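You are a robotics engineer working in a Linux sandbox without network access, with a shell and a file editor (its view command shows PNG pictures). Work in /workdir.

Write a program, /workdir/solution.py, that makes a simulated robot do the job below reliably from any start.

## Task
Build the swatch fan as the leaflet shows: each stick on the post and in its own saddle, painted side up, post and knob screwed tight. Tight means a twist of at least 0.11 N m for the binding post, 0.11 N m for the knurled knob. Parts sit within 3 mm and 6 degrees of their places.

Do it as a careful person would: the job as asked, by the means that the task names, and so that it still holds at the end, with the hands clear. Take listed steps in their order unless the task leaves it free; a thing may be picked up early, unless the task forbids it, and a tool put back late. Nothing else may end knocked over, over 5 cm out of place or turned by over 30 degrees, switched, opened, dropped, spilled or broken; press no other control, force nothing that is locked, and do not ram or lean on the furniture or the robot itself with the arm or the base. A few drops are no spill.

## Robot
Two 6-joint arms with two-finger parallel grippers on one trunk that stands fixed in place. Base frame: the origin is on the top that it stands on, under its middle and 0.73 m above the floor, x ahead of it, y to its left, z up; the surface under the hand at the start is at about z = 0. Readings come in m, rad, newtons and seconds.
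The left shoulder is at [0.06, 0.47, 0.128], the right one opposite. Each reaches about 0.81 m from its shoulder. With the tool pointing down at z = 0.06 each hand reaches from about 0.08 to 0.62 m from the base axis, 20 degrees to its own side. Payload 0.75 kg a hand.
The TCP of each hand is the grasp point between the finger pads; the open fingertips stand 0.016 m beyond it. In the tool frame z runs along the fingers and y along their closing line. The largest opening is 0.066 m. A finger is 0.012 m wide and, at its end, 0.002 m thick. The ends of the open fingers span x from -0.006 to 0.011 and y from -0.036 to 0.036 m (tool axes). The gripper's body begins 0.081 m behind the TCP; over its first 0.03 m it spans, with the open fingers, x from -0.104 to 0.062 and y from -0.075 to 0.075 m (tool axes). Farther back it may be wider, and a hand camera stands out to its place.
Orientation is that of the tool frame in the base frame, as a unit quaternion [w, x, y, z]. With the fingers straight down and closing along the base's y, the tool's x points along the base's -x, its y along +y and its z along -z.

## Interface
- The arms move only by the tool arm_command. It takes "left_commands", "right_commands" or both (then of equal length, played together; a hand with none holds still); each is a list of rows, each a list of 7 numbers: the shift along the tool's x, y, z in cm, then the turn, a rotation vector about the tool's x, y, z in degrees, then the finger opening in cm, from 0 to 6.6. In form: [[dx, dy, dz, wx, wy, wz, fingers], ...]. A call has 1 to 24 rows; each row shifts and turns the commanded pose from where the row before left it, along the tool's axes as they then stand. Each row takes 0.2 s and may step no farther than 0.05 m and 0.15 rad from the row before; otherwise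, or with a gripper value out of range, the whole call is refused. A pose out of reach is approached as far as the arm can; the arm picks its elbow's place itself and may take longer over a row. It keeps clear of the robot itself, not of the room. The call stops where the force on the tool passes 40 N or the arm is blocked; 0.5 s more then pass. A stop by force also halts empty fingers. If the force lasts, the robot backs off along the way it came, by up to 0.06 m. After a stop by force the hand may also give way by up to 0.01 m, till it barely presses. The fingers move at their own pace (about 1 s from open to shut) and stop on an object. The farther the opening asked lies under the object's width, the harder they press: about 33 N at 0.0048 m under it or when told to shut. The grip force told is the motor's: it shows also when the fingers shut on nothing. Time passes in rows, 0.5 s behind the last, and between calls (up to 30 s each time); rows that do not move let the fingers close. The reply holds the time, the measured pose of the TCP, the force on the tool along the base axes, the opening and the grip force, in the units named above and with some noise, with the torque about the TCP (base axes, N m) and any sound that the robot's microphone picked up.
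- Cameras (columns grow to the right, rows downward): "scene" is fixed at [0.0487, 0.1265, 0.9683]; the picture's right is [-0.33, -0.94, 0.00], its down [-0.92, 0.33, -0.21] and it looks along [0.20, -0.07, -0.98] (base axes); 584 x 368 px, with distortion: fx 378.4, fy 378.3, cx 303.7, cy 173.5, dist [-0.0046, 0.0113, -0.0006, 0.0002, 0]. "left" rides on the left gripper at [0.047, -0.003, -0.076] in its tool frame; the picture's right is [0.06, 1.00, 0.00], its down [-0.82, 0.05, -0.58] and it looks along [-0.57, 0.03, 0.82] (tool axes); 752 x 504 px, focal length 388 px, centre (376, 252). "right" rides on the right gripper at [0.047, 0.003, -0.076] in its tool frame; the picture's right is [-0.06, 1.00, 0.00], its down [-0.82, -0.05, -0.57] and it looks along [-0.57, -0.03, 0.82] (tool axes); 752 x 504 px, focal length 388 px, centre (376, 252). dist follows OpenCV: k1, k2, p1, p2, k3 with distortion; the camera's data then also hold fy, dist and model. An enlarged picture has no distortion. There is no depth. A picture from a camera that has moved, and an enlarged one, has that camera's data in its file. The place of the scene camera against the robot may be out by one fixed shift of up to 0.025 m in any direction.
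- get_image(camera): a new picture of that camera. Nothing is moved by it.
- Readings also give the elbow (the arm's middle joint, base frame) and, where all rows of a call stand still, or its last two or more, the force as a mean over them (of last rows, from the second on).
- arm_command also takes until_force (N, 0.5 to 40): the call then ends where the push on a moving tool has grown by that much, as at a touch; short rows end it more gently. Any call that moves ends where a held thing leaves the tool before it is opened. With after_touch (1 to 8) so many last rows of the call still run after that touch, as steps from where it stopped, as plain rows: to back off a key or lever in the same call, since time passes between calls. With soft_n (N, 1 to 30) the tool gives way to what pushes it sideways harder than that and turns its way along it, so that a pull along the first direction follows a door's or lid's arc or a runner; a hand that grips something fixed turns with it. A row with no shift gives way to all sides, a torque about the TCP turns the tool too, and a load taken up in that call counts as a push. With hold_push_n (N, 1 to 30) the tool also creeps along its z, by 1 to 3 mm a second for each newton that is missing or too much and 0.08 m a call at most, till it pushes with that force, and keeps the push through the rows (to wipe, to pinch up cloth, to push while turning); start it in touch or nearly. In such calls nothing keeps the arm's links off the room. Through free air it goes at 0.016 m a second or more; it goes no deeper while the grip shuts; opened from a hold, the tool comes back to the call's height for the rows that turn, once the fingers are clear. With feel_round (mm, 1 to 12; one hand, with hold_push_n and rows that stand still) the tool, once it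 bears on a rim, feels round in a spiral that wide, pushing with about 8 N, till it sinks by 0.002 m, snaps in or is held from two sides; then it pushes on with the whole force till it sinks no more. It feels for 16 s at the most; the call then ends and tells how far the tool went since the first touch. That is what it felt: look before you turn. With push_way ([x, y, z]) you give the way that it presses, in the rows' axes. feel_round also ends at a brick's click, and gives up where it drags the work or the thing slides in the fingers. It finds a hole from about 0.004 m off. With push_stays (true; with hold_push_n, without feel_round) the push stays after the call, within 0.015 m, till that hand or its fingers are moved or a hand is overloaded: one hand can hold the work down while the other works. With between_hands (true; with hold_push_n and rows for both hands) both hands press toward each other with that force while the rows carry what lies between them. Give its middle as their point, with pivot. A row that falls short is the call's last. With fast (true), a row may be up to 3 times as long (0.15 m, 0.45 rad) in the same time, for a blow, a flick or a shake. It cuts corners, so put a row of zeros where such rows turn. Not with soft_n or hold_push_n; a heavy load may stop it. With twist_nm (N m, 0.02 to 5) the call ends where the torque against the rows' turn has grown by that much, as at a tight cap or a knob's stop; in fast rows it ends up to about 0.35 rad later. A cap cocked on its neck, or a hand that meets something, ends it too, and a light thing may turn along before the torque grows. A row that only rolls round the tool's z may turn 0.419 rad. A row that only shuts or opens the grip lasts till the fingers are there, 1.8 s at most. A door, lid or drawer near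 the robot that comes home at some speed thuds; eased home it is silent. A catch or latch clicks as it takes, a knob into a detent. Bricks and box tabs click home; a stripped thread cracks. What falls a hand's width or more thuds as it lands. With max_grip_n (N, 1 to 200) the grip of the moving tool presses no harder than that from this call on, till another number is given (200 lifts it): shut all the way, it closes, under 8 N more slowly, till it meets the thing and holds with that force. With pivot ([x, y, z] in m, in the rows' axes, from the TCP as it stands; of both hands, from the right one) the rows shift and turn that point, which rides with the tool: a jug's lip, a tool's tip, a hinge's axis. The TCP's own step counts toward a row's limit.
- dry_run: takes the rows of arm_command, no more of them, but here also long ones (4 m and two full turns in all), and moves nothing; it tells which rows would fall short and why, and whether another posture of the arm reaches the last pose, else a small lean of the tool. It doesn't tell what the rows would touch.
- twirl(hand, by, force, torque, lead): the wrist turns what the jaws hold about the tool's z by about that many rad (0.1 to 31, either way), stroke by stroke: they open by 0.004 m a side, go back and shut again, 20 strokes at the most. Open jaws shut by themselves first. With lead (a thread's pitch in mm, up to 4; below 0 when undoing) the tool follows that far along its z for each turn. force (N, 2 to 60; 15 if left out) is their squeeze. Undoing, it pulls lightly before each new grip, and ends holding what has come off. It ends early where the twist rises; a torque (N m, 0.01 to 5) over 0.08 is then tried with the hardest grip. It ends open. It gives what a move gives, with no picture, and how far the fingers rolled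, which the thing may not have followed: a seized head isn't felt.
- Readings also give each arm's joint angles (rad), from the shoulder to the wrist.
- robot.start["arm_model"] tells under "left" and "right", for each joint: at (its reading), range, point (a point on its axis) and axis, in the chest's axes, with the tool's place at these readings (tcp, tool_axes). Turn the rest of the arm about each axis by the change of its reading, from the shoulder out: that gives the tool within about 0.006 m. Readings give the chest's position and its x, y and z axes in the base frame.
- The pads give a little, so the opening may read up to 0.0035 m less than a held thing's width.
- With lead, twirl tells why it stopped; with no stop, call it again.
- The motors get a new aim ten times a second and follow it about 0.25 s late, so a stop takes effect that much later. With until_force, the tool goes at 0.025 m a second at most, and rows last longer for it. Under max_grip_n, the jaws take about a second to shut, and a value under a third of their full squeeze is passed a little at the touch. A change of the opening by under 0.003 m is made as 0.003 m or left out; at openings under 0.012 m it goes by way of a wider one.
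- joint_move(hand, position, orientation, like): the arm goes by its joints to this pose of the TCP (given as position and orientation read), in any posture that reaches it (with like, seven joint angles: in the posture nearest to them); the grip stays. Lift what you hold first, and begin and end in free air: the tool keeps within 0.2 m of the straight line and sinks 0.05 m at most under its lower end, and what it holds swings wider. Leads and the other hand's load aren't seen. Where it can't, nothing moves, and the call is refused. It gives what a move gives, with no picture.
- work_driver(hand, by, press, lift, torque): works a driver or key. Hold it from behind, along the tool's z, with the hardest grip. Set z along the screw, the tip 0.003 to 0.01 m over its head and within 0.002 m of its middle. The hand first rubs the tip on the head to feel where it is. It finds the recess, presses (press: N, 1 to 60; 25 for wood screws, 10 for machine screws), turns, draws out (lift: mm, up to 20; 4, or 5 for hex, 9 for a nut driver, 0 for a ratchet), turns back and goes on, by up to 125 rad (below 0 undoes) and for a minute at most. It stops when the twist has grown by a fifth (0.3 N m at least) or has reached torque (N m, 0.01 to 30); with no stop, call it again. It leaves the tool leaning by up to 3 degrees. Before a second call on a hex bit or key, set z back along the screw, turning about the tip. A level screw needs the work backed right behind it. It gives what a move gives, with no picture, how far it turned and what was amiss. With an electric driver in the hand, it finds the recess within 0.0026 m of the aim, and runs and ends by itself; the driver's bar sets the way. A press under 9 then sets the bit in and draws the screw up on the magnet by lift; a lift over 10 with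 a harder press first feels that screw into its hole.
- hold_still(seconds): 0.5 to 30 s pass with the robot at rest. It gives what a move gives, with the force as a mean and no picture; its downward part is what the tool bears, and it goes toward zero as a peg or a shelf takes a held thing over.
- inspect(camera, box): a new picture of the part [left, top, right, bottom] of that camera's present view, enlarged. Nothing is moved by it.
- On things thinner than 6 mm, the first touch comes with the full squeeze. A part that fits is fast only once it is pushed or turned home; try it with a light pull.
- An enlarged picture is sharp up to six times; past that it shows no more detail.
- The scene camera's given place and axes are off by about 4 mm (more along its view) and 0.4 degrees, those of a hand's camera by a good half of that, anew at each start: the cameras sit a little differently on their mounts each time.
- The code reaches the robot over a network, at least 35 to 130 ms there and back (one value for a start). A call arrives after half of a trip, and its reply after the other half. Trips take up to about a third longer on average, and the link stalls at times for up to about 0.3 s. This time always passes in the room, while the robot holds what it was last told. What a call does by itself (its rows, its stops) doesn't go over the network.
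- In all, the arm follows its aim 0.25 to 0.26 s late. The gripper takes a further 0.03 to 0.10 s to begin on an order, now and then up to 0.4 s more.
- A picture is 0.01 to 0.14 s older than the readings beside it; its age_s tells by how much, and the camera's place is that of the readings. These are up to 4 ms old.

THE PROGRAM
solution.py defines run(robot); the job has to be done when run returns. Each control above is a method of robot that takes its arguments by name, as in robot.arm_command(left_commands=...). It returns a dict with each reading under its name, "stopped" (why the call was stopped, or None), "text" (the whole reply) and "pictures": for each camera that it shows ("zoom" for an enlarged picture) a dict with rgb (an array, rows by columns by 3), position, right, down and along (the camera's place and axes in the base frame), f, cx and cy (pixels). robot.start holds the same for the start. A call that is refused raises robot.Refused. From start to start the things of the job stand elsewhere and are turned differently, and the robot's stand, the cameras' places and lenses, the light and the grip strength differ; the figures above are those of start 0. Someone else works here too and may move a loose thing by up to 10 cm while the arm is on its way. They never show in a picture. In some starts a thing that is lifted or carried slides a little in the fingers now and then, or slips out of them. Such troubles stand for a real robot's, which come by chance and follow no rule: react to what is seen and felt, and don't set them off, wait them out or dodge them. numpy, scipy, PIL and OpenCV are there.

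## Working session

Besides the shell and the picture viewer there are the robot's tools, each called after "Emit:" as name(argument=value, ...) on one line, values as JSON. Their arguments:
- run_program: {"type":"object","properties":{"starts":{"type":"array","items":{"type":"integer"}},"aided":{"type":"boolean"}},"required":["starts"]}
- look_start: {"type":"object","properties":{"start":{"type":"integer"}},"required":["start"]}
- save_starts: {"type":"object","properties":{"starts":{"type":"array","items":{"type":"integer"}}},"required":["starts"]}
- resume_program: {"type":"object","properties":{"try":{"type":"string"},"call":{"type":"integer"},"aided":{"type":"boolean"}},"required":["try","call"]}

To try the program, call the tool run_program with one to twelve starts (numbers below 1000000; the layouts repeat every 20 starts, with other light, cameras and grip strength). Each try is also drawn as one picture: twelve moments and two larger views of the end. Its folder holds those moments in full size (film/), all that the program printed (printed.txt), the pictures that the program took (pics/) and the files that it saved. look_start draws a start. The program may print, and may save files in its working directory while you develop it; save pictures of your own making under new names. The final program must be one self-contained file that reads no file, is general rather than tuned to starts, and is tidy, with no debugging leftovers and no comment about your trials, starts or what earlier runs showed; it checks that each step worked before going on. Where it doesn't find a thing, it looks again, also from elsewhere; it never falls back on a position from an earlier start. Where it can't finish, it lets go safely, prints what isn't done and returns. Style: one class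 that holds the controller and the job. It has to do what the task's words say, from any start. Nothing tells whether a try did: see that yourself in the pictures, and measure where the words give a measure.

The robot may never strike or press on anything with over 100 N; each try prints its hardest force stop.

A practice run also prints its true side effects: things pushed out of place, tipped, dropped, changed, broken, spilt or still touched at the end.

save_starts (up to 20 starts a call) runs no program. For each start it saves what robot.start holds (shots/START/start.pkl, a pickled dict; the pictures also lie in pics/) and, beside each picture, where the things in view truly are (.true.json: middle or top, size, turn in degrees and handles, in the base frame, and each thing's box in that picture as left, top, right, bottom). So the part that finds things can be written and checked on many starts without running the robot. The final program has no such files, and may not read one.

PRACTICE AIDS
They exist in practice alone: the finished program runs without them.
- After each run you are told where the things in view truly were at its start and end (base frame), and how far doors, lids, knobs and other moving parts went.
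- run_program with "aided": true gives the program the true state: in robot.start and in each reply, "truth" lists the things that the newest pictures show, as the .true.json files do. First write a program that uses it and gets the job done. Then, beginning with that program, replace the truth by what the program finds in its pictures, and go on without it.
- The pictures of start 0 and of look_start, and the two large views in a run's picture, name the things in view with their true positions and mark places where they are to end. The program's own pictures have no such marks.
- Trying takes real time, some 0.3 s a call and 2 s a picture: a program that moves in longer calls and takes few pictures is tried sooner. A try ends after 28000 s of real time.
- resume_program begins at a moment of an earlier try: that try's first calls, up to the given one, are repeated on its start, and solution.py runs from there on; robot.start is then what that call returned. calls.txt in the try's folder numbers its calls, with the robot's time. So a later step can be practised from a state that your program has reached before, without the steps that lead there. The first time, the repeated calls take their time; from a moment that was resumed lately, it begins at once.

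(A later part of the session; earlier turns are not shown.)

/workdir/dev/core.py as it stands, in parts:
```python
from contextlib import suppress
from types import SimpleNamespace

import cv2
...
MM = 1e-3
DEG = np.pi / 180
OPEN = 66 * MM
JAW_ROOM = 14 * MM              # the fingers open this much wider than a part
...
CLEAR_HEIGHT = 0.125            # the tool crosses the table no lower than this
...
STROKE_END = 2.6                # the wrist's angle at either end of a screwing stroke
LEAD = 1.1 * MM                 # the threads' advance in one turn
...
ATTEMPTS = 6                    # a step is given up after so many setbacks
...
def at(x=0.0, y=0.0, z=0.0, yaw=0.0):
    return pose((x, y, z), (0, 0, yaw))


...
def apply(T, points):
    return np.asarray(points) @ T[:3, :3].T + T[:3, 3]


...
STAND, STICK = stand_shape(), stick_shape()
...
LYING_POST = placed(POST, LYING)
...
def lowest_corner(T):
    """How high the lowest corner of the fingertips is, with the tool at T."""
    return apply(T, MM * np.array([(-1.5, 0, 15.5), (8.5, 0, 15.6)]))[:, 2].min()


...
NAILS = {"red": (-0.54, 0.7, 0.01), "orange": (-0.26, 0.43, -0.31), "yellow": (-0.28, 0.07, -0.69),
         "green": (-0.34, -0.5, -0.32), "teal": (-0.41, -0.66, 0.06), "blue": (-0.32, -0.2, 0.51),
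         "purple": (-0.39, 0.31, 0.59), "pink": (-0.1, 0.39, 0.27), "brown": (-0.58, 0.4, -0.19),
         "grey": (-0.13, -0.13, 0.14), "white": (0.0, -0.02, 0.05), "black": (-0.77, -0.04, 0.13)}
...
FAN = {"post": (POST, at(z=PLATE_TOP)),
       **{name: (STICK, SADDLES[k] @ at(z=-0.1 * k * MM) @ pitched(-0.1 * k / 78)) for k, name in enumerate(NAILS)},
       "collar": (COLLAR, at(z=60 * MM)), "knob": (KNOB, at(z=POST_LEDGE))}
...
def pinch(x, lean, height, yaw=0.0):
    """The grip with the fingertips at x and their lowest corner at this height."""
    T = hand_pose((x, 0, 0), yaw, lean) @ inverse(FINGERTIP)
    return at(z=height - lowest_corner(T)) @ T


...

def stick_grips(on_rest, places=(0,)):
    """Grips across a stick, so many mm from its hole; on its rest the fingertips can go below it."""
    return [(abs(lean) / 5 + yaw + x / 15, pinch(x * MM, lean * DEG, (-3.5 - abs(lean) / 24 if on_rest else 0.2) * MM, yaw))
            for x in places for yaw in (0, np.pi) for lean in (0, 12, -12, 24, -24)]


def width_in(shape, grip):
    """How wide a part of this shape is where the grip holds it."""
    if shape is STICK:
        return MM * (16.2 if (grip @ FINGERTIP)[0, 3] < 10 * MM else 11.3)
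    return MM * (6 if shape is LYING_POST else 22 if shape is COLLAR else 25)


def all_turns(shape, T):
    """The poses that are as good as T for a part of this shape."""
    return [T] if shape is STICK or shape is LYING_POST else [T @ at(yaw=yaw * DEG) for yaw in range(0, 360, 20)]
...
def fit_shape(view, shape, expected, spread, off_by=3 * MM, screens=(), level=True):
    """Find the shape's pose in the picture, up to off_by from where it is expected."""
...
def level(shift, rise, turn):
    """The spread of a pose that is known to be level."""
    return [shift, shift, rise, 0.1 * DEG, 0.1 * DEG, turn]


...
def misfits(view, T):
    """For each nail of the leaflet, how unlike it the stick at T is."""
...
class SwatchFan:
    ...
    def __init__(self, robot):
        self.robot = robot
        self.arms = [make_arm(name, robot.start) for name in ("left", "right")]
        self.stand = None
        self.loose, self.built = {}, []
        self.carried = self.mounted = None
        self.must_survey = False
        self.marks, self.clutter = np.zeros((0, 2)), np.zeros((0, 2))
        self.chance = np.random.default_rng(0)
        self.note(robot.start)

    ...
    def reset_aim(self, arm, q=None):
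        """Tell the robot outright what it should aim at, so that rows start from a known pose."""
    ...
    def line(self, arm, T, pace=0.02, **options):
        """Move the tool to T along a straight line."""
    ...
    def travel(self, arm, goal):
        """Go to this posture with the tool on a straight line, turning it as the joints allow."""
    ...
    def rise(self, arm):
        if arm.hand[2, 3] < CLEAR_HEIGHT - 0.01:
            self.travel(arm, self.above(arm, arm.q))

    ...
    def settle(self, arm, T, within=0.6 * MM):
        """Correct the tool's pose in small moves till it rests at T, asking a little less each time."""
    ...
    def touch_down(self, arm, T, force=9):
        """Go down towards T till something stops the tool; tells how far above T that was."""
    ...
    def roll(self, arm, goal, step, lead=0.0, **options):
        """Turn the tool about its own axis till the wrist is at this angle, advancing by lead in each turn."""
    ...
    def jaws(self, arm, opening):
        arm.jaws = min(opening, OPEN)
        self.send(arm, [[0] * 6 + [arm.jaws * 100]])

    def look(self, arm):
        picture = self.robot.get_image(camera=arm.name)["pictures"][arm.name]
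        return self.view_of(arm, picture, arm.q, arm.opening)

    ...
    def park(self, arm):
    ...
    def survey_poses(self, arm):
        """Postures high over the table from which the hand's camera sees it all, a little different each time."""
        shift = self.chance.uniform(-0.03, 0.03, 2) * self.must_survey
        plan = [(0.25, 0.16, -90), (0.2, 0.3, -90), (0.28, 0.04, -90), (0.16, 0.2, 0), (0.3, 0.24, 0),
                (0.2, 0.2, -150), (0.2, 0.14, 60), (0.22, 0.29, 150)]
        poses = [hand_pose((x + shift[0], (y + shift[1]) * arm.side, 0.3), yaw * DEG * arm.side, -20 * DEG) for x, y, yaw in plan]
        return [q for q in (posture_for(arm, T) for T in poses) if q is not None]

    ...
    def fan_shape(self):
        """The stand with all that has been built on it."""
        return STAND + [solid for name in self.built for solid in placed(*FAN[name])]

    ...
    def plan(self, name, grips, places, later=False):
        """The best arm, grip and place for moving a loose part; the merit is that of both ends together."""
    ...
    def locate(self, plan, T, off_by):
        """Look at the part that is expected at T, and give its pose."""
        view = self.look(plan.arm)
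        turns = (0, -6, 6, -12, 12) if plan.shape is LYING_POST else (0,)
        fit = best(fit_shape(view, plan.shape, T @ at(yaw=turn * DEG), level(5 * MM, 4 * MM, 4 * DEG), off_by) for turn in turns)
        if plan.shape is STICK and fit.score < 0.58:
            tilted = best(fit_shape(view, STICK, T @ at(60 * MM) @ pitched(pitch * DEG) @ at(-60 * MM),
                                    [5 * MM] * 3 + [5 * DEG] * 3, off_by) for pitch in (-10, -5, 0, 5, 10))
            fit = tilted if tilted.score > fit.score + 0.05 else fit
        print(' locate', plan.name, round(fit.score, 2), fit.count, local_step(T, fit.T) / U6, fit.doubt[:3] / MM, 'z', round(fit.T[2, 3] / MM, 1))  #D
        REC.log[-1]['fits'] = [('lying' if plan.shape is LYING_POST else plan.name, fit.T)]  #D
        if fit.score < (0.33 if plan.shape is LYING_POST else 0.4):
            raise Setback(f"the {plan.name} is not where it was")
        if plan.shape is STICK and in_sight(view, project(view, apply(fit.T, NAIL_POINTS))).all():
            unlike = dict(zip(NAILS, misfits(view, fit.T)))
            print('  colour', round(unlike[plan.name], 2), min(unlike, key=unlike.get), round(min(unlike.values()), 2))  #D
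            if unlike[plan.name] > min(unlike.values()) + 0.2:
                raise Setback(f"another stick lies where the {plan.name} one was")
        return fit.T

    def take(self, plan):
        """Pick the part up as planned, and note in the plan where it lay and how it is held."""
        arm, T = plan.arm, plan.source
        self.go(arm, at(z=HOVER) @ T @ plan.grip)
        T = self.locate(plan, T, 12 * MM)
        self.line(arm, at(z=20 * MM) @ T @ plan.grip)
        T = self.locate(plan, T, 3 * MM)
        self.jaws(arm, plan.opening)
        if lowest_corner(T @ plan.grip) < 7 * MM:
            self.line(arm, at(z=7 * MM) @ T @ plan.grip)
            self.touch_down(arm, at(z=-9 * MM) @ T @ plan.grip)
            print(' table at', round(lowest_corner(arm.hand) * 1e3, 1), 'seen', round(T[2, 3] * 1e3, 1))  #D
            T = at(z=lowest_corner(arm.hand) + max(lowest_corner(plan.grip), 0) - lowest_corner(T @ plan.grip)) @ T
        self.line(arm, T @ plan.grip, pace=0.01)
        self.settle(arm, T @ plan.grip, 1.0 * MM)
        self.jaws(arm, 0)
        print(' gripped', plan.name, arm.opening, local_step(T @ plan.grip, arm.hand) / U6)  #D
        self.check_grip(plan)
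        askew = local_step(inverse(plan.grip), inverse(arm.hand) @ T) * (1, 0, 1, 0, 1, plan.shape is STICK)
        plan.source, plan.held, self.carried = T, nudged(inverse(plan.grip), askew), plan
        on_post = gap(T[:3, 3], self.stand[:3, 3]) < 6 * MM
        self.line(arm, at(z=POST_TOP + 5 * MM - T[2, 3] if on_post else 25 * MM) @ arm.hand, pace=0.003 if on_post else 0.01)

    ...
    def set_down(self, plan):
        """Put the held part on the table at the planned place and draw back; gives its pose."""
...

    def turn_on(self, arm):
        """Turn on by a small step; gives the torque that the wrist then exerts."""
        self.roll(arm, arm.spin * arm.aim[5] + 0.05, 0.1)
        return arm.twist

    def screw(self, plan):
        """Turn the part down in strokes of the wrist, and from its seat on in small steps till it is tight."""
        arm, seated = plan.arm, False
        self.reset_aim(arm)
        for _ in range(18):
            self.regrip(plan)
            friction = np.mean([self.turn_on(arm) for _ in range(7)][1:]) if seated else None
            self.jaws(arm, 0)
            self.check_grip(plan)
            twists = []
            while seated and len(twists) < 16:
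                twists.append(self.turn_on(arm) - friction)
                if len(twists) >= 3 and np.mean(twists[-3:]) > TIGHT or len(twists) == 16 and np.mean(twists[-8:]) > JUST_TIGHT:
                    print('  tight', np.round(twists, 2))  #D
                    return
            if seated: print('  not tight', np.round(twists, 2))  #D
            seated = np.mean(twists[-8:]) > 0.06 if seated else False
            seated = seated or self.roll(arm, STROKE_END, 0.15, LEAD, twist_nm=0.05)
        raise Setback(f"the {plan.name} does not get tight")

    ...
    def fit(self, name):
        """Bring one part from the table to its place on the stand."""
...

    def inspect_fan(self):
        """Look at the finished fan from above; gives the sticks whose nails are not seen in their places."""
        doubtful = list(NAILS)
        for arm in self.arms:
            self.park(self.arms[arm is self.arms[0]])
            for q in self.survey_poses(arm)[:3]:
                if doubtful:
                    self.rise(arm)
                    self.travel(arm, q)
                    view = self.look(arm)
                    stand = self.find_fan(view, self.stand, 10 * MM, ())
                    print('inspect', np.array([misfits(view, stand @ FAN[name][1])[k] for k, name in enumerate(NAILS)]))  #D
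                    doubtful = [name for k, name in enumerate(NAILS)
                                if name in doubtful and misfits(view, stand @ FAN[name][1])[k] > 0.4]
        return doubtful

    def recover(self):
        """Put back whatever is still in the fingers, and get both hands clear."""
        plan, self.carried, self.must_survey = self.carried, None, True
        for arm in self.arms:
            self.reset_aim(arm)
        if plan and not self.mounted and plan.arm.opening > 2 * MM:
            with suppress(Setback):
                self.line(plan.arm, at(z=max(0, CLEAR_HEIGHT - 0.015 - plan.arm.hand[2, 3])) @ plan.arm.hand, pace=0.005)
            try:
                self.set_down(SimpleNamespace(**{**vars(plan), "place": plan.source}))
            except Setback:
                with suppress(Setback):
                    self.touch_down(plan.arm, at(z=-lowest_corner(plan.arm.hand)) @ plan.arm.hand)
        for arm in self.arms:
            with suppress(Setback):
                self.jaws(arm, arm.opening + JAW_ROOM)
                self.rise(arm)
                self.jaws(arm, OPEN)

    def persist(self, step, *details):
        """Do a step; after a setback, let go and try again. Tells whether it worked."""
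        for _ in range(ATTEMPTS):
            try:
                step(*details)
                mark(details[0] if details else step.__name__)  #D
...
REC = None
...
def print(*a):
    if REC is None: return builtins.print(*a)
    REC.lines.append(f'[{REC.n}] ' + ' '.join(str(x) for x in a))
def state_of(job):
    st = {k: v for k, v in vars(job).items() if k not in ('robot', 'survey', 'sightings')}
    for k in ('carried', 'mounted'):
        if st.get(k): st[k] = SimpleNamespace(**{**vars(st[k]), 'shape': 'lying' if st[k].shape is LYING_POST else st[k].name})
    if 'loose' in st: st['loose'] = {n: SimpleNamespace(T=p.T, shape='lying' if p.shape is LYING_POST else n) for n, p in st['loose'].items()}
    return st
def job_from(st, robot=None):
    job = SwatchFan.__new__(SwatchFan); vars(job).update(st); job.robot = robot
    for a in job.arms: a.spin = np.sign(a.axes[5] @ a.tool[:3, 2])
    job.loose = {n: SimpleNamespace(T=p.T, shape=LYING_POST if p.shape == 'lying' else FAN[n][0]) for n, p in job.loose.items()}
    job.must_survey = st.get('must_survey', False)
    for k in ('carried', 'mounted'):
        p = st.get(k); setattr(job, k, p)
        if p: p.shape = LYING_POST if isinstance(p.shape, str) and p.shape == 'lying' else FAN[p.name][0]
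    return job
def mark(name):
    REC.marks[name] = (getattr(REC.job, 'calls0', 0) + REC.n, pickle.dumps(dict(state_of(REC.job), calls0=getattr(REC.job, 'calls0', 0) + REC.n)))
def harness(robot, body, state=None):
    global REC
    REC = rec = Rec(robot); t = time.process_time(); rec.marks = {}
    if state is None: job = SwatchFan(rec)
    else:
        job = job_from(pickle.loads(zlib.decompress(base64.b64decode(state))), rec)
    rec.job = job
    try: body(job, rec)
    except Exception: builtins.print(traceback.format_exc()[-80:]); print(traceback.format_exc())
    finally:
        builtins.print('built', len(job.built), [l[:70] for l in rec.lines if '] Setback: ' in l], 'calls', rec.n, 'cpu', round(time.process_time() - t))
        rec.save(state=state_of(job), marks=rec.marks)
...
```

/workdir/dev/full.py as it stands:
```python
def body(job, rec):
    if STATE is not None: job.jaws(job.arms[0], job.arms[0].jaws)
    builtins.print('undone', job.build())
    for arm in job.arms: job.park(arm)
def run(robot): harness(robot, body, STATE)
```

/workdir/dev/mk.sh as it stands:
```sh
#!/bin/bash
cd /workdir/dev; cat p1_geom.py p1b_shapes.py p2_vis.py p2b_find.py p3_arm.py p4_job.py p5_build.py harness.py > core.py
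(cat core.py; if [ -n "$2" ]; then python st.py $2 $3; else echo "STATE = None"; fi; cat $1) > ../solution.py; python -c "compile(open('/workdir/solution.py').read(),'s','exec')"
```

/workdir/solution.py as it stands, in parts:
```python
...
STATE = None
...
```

```bash
cd /workdir/dev; cp p5_build.py p5_v3.py; python - <<'E'
import re
s=open('p5_build.py').read()
s=s.replace('''        if fit.score < (0.33 if plan.shape is LYING_POST else 0.4):''','''        if fit.score < (0.32 if plan.name == "post" else 0.4):''')
s=s.replace('''        self.settle(arm, T @ plan.grip, 1.0 * MM)
        self.jaws(arm, 0)
        print(' gripped\'''','''        self.settle(arm, T @ plan.grip, 1.0 * MM)
        if plan.shape is STICK and T[2, 3] < 5 * MM:
            self.line(arm, at(z=-1.5 * MM) @ T @ plan.grip, pace=0.002)     # keep the fingertips on the table
        self.jaws(arm, 0)
        print(' gripped\'''')
s=s.replace('''            seated = np.mean(twists[-8:]) > 0.06 if seated else False
            seated = seated or self.roll(arm, STROKE_END, 0.15, LEAD, twist_nm=0.05)
''','''            seated = seated and np.mean(twists[-8:]) > 0.06 or self.run_down(arm)
''')
s=s.replace('''    def turn_on(self, arm):''','''    def run_down(self, arm):
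        """Turn on through the rest of a stroke; tells whether the twist rose on the way."""
        return any(self.roll(arm, goal, 0.15, LEAD, twist_nm=0.05) or arm.twist > 0.2 for goal in (0, STROKE_END))

    def turn_on(self, arm):''')
i=s.index('    def inspect_fan(self):')
s=s[:i]+'''    def inspect_fan(self):
        """Look at the finished fan from above till each stick's nail has been seen in its place."""
        for arm in self.arms:
            self.park(self.arms[arm is self.arms[0]])
            for q in self.survey_poses(arm)[:4]:
                if self.unseen:
                    self.rise(arm)
                    self.travel(arm, q)
                    view = self.look(arm)
                    stand = fit_shape(view, self.fan_shape(), self.stand, level(4 * MM, 4 * MM, 2 * DEG), 10 * MM).T
                    print('inspect', np.array([misfits(view, stand @ FAN[name][1])[k] for k, name in enumerate(NAILS)]))  #D
                    self.unseen = [name for k, name in enumerate(NAILS)
                                   if name in self.unseen and misfits(view, stand @ FAN[name][1])[k] > 0.4]

    def recover(self):
        """Put back whatever is still in the fingers, and get both hands clear."""
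        plan, self.carried, self.must_survey = self.carried, None, True
        for arm in self.arms:
            self.reset_aim(arm)
        if plan and not self.mounted and plan.arm.opening > 2 * MM:
            with suppress(*self.troubles):
                self.line(plan.arm, at(z=max(0, CLEAR_HEIGHT - 0.015 - plan.arm.hand[2, 3])) @ plan.arm.hand, pace=0.005)
            try:
                self.set_down(SimpleNamespace(**{**vars(plan), "place": plan.source}))
            except self.troubles:
                with suppress(*self.troubles):
                    self.touch_down(plan.arm, at(z=-lowest_corner(plan.arm.hand)) @ plan.arm.hand)
        for arm in self.arms:
            with suppress(*self.troubles):
                self.jaws(arm, arm.opening + JAW_ROOM)
                self.rise(arm)
                self.jaws(arm, OPEN)

    def persist(self, step, *details):
        """Do a step; after a setback, let go and try again. Tells whether it worked."""
        for _ in range(ATTEMPTS):
            try:
                step(*details)
                mark(details[0] if step == self.fit else step.__name__)  #D
                return True
            except self.troubles as reason:
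                print(f"Setback: {reason}")
                if not isinstance(reason, Setback): print(traceback.format_exc())  #D
                mark(f'{details[0] if step == self.fit else step.__name__}_fail{_}')  #D
                self.recover()
        return False

    def build(self):
        """Fit the parts in their order, draw both hands back, and say what is not done."""
        if self.stand is not None or self.persist(self.calibrate):
            for name in FAN:
                REC.tag = name  #D
                if name in self.built: continue  #D
                if self.built == ["post"]:
                    self.persist(self.clear_the_way)
                if not self.persist(self.fit, name):
                    break
        missing = [name for name in FAN if name not in self.built]
        if not missing:
            self.persist(self.inspect_fan)
        for arm in self.arms:
            self.persist(self.park, arm)
        if missing:
            print("Not done; these parts are not fitted:", ", ".join(missing))
        elif self.unseen:
            print("Built, but these sticks were not seen in their places at the end:", ", ".join(self.unseen))
        else:
            print("The fan is built.")
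'''
open('p5_build.py','w').write(s)
s=open('p4_job.py').read()
s=s.replace('''        self.loose, self.built = {}, []
''','''        self.loose, self.built, self.unseen = {}, [], list(NAILS)
''').replace('''        self.robot = robot
''','''        self.robot = robot
        self.troubles = Setback, robot.Refused, ValueError, LookupError, cv2.error
''')
open('p4_job.py','w').write(s)
s=open('harness.py').read()
s=s.replace("if k not in ('robot', 'survey', 'sightings')}","if k not in ('robot', 'survey', 'sightings', 'troubles')}")
s=s.replace("    job.must_survey = st.get('must_survey', False)\n","    job.must_survey = st.get('must_survey', False); job.unseen = list(NAILS)\n    if robot: job.troubles = Setback, robot.Refused, ValueError, LookupError, cv2.error\n")
s=s.replace("builtins.print('built', len(job.built), [l[:70] for l in rec.lines if '] Setback: ' in l],","builtins.print('built', len(job.built), job.unseen, [l.replace('Setback: ', '').replace('stopped in ', '')[:60] for l in rec.lines if '] Setback: ' in l],")
open('harness.py','w').write(s)
s=open('p1b_shapes.py').read()
old=s[s.index('def stick_grips'):s.index('def width_in')]
new='''def stick_grips(on_rest, places=(0,)):
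    """Grips across a stick, so many mm from its hole.

    On its rest the fingertips can go below it; on the table a leaning hand takes it near its lowest corner."""
    grips = []
    for x, yaw, lean in product(places, (0, np.pi), (0, 12, -12, 24, -24)):
        if on_rest:
            drawback, grip = abs(lean) / 5, pinch(x * MM, lean * DEG, (-3.5 - abs(lean) / 24) * MM, yaw)
        else:
            drawback, grip = abs(lean) / 3, pinch((x + 2 * np.sign(lean) * np.cos(yaw)) * MM, lean * DEG, 0.2 * MM, yaw)
        grips.append((drawback + yaw + x / 15, grip))
    return grips


'''
s=s.replace(old,new); open('p1b_shapes.py','w').write(s)
s=open('p1_geom.py').read()
s=s.replace("from contextlib import suppress\n","from contextlib import suppress\nfrom itertools import product\n"); open('p1_geom.py','w').write(s)
open('full.py','w').write('''def body(job, rec):
    if STATE is not None: job.jaws(job.arms[0], job.arms[0].jaws)
    job.build()
def run(robot): harness(robot, body, STATE)
''')
E
./mk.sh full.py; python - <<'E'
from core import *
for lean in (12,-12):
  for yaw in (0,np.pi):
    g=pinch((2*np.sign(lean)*np.cos(yaw))*MM,lean*DEG,0.2*MM,yaw); print(lean,yaw,apply(g,MM*np.array([(-1.5,0,15.5),(8.5,0,15.6)]))[:,[0,2]].ravel()*1e3)
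E
cat p2_vis.py
```

```text
12 0 [ 5.89  2.38 -3.87  0.2 ]
12 3.141592653589793 [-5.89  2.38  3.87  0.2 ]
-12 0 [ 1.93  0.2  -7.87  2.18]
-12 3.141592653589793 [-1.93  0.2   7.87  2.18]


# ------------------------------------------------------------------ fitting shapes to pictures

def make_view(picture, camera, blocked):
    """A picture with its camera's pose; blocked are outlines (base frame) that hide part of it."""
    rgb = picture["rgb"]
    view = SimpleNamespace(rgb=rgb, camera=camera, focal=picture["f"],
                           centre=np.array([picture["cx"], picture["cy"]]) - 0.5,
                           smooth=cv2.GaussianBlur(rgb.astype(np.float32) + 25, (0, 0), 0.7))
    mask = np.zeros(rgb.shape[:2], np.uint8)
    for outline in blocked:
        cv2.fillPoly(mask, [np.round(project(view, outline)).astype(np.int32)], 1)
    view.free = cv2.dilate(mask, np.ones((9, 9), np.uint8)) == 0
    view.free[:3] = view.free[-3:] = view.free[:, :3] = view.free[:, -3:] = False
    view.white = np.percentile(view.smooth[view.free][::50], 75, axis=0)
    return view


def project(view, points):
    local = (np.asarray(points) - view.camera[:3, 3]) @ view.camera[:3, :3]
    return local[..., :2] / np.maximum(local[..., 2:], 0.005) * view.focal + view.centre


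def in_sight(view, pixels):
    height, width = view.free.shape
    return view.free[np.clip(pixels[..., 1], 0, height - 1).astype(int),
                     np.clip(pixels[..., 0], 0, width - 1).astype(int)]


def lookup(image, pixels):
    return cv2.remap(image, pixels.astype(np.float32), None, cv2.INTER_LINEAR,
                     borderMode=cv2.BORDER_REPLICATE)


def hidden(points, eye, shape):
    """Which points have a solid of the shape between them and the eye."""
    out = np.zeros(len(points), bool)
    for part in shape:
        planes = part.planes @ inverse(part.frame)
        near = points @ planes[:, :3].T + planes[:, 3] + 0.02 * MM
        far = planes[:, :3] @ eye + planes[:, 3] + 0.02 * MM
        maybe = np.flatnonzero(~((near > 0) & (far > 0)).any(1) & ~out)
        near = near[maybe]
        crossing = near / (near - far + 1e-12)
        enter = np.where(near > 0, crossing, 0).max(1)
        leave = np.where(far > 0, crossing, 1).min(1)
        out[maybe] = (leave - enter) * norm(points[maybe] - eye) > 0.1 * MM
    return out


def along_lines(ends, spacing):
    """Points spread along these line pieces, and the lines' directions there."""
    span = ends[:, 1] - ends[:, 0]
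    length = norm(span)
    marks = np.arange(spacing / 2, length.sum(), spacing)
    piece = np.searchsorted(np.cumsum(length), marks)
    share = 1 - (np.cumsum(length)[piece] - marks) / length[piece]
    return ends[piece, 0] + span[piece] * share[:, None], span[piece] / length[piece, None]


def visible_edges(shape, eye, spacing, screens=()):
    """Points on the shape's outline and creases that can be seen from the eye."""
    ends = []
    for part in shape:
        facing = part.sides @ np.r_[apply(inverse(part.frame), eye), 1] > 0
        ends.append(apply(part.frame, part.ends[(facing[:, 0] != facing[:, 1]) | (part.sharp & facing.any(1))]))
    points, ways = along_lines(np.concatenate(ends), spacing)
    seen = ~hidden(points, eye, [*shape, *screens])
    return points[seen], ways[seen]


def edges_in_picture(view, T, edges):
    """The edge points that fall in the free part of the picture, their pixels and directions."""
    points, ways = edges
    pixels = project(view, apply(T, points))
    along = project(view, apply(T, points + MM * ways)) - pixels
    distance = norm(apply(T, points) - view.camera[:3, 3])
    keep = in_sight(view, pixels) & (norm(along) > 0.25 * MM * view.focal / distance)
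    return points[keep], pixels[keep], along[keep] / norm(along[keep])[:, None]


def contrast_steps(view, pixels, along, reach):
    """Where the picture changes across each edge point, within reach, and how clearly (0 to 1)."""
    across = along @ [[0, 1], [-1, 0]]
    offsets = np.arange(-reach - 1.5, reach + 2, 0.5)
    lines = pixels[:, None] + offsets[:, None] * across[:, None]
    profile = sum(lookup(view.smooth, lines + side * along[:, None]) for side in (-1.5, 0, 1.5))
    slope = norm(profile[:, 2:] - profile[:, :-2])
    before, here, after = slope[:, :-2], slope[:, 1:-1], slope[:, 2:]
    peak = (here > before) & (here >= after)
    fine = np.where(peak, 0.25 * (before - after) / np.minimum(before - 2 * here + after, -1e-9), 0)
    clearness = np.clip((here / norm(profile[:, 2:-2]) - 0.015) / 0.08, 0, 1)
    return across, offsets[2:-2] + fine, clearness * peak


def fit_edges(view, T, edges, expected, spread, widths):
    """Move T till the edges lie on the picture's, for each width of the search in turn.

    spread says how far the pose may be from the expected one along and about its own axes."""
    stiffness = np.diag(1 / np.square(spread))
    result = SimpleNamespace(T=T, score=0.0, count=0, doubt=np.array(spread, float))
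    for width in widths:
        points, pixels, along = edges_in_picture(view, result.T, edges)
        if len(points) < 8:
            return SimpleNamespace(T=T, score=0.0, count=0, doubt=np.array(spread, float))
        across, offsets, clearness = contrast_steps(view, pixels, along, int(2.5 * width + 2))
        slopes = np.stack([((project(view, apply(nudged(result.T, 1e-5 * axis), points)) - pixels) * across).sum(1)
                           for axis in np.eye(6)], 1) / 1e-5
        off, step = local_step(expected, result.T), np.zeros(6)
        shape_error = 0.25 * MM * view.focal / norm(apply(result.T, points.mean(0)) - view.camera[:3, 3])
        variance = 5 * width ** 2 + len(points) / 10 * shape_error ** 2
        for _ in range(6):
            share = clearness * np.exp(-0.5 * ((offsets - (slopes @ step)[:, None]) / width) ** 2)
            total = share.sum(1)
            trust = total / (total + 0.3)
            weighted = slopes.T * (trust / variance)
            system = weighted @ slopes + stiffness
            step = np.linalg.solve(system, weighted @ ((share * offsets).sum(1) / (total + 1e-9)) - stiffness @ off)
        result = SimpleNamespace(T=nudged(result.T, step), score=trust.mean(), count=len(points),
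                                 doubt=np.sqrt(np.diag(np.linalg.inv(system))))
    return result


def edge_field(image, blur, full=0.04):
    """Each pixel's edge direction, as the cosine and sine of twice its angle, times its clearness."""
    image = cv2.GaussianBlur(np.log(image), (0, 0), blur)
    dx, dy = (cv2.Sobel(image, cv2.CV_32F, *order) * (blur / 8) for order in ((1, 0), (0, 1)))
    cosine, sine = (dy * dy - dx * dx).mean(2), (-2 * dx * dy).mean(2)
    size = np.sqrt(np.hypot(cosine, sine)) + 1e-6
    return np.dstack([cosine, sine]) * (np.clip(size / full, 0, 1) / size ** 2)[..., None]


def doubled(along):
    return np.c_[along[:, 0] ** 2 - along[:, 1] ** 2, 2 * along[:, 0] * along[:, 1]]


def slide_into_place(view, T, edges, reach, level):
    """T shifted by up to reach pixels to where its edges match best; level keeps its height."""
    points, pixels, along = edges_in_picture(view, T, edges)
    if len(points) < 8:
        return T
    stride = max(1, int(np.ceil(reach / 20)))
    field = edge_field(view.smooth, 0.6 * stride + 0.4) * view.free[..., None]
    pad = 20 * stride + 1
    field = np.pad(field, ((pad, pad), (pad, pad), (0, 0)))
    half = int(reach // stride) * stride
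    match = sum(np.maximum(field[v - half:v + half + 1:stride, u - half:u + half + 1:stride] @ way, 0)
                for (u, v), way in zip(np.round(pixels).astype(int) + pad, doubled(along)))
    row, column = np.unravel_index(match.argmax(), match.shape)
    middle = apply(T, points.mean(0))
    ray = view.camera[:3, :3] @ np.r_[(project(view, middle) + np.array([column, row]) * stride - half
                                       - view.centre) / view.focal, 1]
    sight = middle - view.camera[:3, 3]
    if level:
        return pose(ray * sight[2] / ray[2] - sight) @ T
    eye = pose(view.camera[:3, 3])
    return eye @ pose(turn=cross(sight / norm(sight), ray / norm(ray))) @ inverse(eye) @ T


def fit_shape(view, shape, expected, spread, off_by=3 * MM, screens=(), level=True):
    """Find the shape's pose in the picture, up to off_by from where it is expected."""
    per_pixel = norm(expected[:3, 3] - view.camera[:3, 3]) / view.focal

    def edges_at(T, spacing):
        back = inverse(T)
        return visible_edges(shape, apply(back, view.camera[:3, 3]), spacing * per_pixel, placed(screens, back))

    T, edges = expected, edges_at(expected, 6)
    reach = off_by / per_pixel
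    if reach > 7:
        T = slide_into_place(view, T, edges, reach, level)
    widths = [w for w in (9, 6, 4, 2.5) if w <= max(2.5, reach / (2 if level else 4))]
    T = fit_edges(view, T, edges, expected, spread, widths[-2:] if level else widths).T
    return fit_edges(view, T, edges_at(T, 4), expected, spread, (1.5, 1.0, 0.7))


def best(candidates):
    return max(candidates, key=lambda candidate: candidate.score)


def fit_held(view, shape, T):
    """Find a part that is expected in the fingers at T, though it may have slid or swung there."""
    def attempt(guess):
        return fit_shape(view, shape, guess, [2 * MM, 0.7 * MM, 2 * MM, 2 * DEG, 4 * DEG, 3 * DEG], 4 * MM, level=False)

    fit = attempt(T)
    if fit.score < 0.5:
        other = best(attempt(T @ at(z=rise * MM, yaw=yaw * DEG) @ pitched(pitch * DEG)) for pitch in (-16, -8, 0, 8, 16)
                     for yaw in ((-5, 0, 5) if shape is STICK else (0,)) for rise in (0, 4))
        return other if other.score > fit.score + 0.08 else fit
    return fit


def hunt_stand(view, guess):
    """Fit the stand where the camera's own pose is in doubt, trying tilts and turns by one saddle round the guess."""
    def attempt(T):
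        return fit_shape(view, STAND, T, [30 * MM] * 3 + [10 * DEG] * 3, 20 * MM, level=False)

    fit = attempt(guess)
    for _ in range(4):
        other = best(attempt(fit.T @ pose(turn=axis * (6, 6, 14) * DEG)) for axis in [*np.eye(3), *-np.eye(3)])
        if other.score < fit.score + 0.01:
            break
        fit = other
    return fit


def table_map(views, height, scale, low=(-0.08, -0.52), high=(0.64, 0.52)):
    """The pictures merged on the level plane at this height, those from straight above counting most.

    The map holds the edges, and how much each spot stands out from what lies round it."""
    x, y = np.meshgrid(*(np.arange(a, b, scale) for a, b in zip(low, high)))
    points = np.dstack([x, y, np.full_like(x, height)])
    layers, total = np.array([0, 0, 1e-4]), 1e-4
    for view in views:
        eye = view.camera[:3, 3]
        per_metre, pixels = view.focal / (eye[2] - height), project(view, points)
        ground = cv2.medianBlur(view.rgb, 2 * int(25 * MM * per_metre) + 1) + np.float32(25)
        odd = np.clip(abs(np.log(view.smooth / ground)).max(2) / 0.35, 0, 1) ** 1.5
        image = lookup(cv2.GaussianBlur(np.dstack([view.smooth, odd]), (0, 0), 0.4 * scale * per_metre), pixels)
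        slant = norm(points[..., :2] - eye[:2]) / (eye[2] - height)
        weight = cv2.erode(in_sight(view, pixels).astype(np.uint8), np.ones((3, 3))) * np.exp(-(slant / 0.6) ** 2)
        layers = layers + np.dstack([edge_field(image[..., :3], 0.8, 0.07), image[..., 3]]) * weight[..., None]
        total = total + weight[..., None]
    *edges, odd = cv2.split((layers / total).astype(np.float32))
    return SimpleNamespace(edges=edges, odd=odd, points=points, scale=scale)


def peaks(plan, score, count):
    """Rows and columns of the highest local peaks of a score over a table map."""
    apart = 2 * int(12 * MM / plan.scale) + 1
    cells = np.argwhere((score == cv2.dilate(score, np.ones((apart, apart)))) & (score > 0.08))
    return sorted(map(tuple, cells), key=lambda cell: -score[cell])[:count]


def scan(plan, shape, yaws, count):
    """The level poses at which the shape's outline matches a table map best."""
    points, ways = visible_edges(shape, np.array([0, 0, 50.0]), plan.scale / 2)
    flat = abs(ways[:, 2]) < 0.7
    points, ways = points[flat], ways[flat] / norm(ways[flat, :2])[:, None]
    half = int(norm(points[:, :2]).max() / plan.scale) + 2
    scores = []
    for yaw in yaws:
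        cells = np.round(apply(at(yaw=yaw), points)[:, :2] / plan.scale).astype(int) + half
        kernel = np.zeros((2 * half + 1, 2 * half + 1, 2), np.float32)
        np.add.at(kernel, (cells[:, 1], cells[:, 0]), doubled(apply(at(yaw=yaw), ways)) / len(cells))
        scores.append(sum(cv2.filter2D(layer, -1, part, borderType=cv2.BORDER_CONSTANT)
                          for layer, part in zip(plan.edges, cv2.split(kernel))))
    which = np.argmax(scores, 0)
    return [at(*plan.points[cell][:2], 0, yaws[which[cell]]) for cell in peaks(plan, np.max(scores, 0), count)]


def spots(plan, count):
    """Small things on a table map: their places, the ways in which something sticks out, the clutter round them."""
    steps = np.arange(-16, 17) * plan.scale
    radius = np.hypot(*np.meshgrid(steps, steps))
    core, band = radius < 13 * MM, abs(radius - 26 * MM) < 5 * MM
    rays = circle(1, 72)[:, None] * np.arange(16, 56, 2)[:, None] * MM / plan.scale
    for cell in peaks(plan, cv2.filter2D(plan.odd, -1, core / core.sum() - band / band.sum()), count):
        around = lookup(plan.odd, rays + cell[::-1])
        reach = np.sqrt(around).mean(1)
        ways = np.flatnonzero((reach > 0.3) & (reach >= np.max([np.roll(reach, k) for k in range(-2, 3)], 0)))
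        yield at(*plan.points[cell][:2]), ways * 5 * DEG, around.mean()
```

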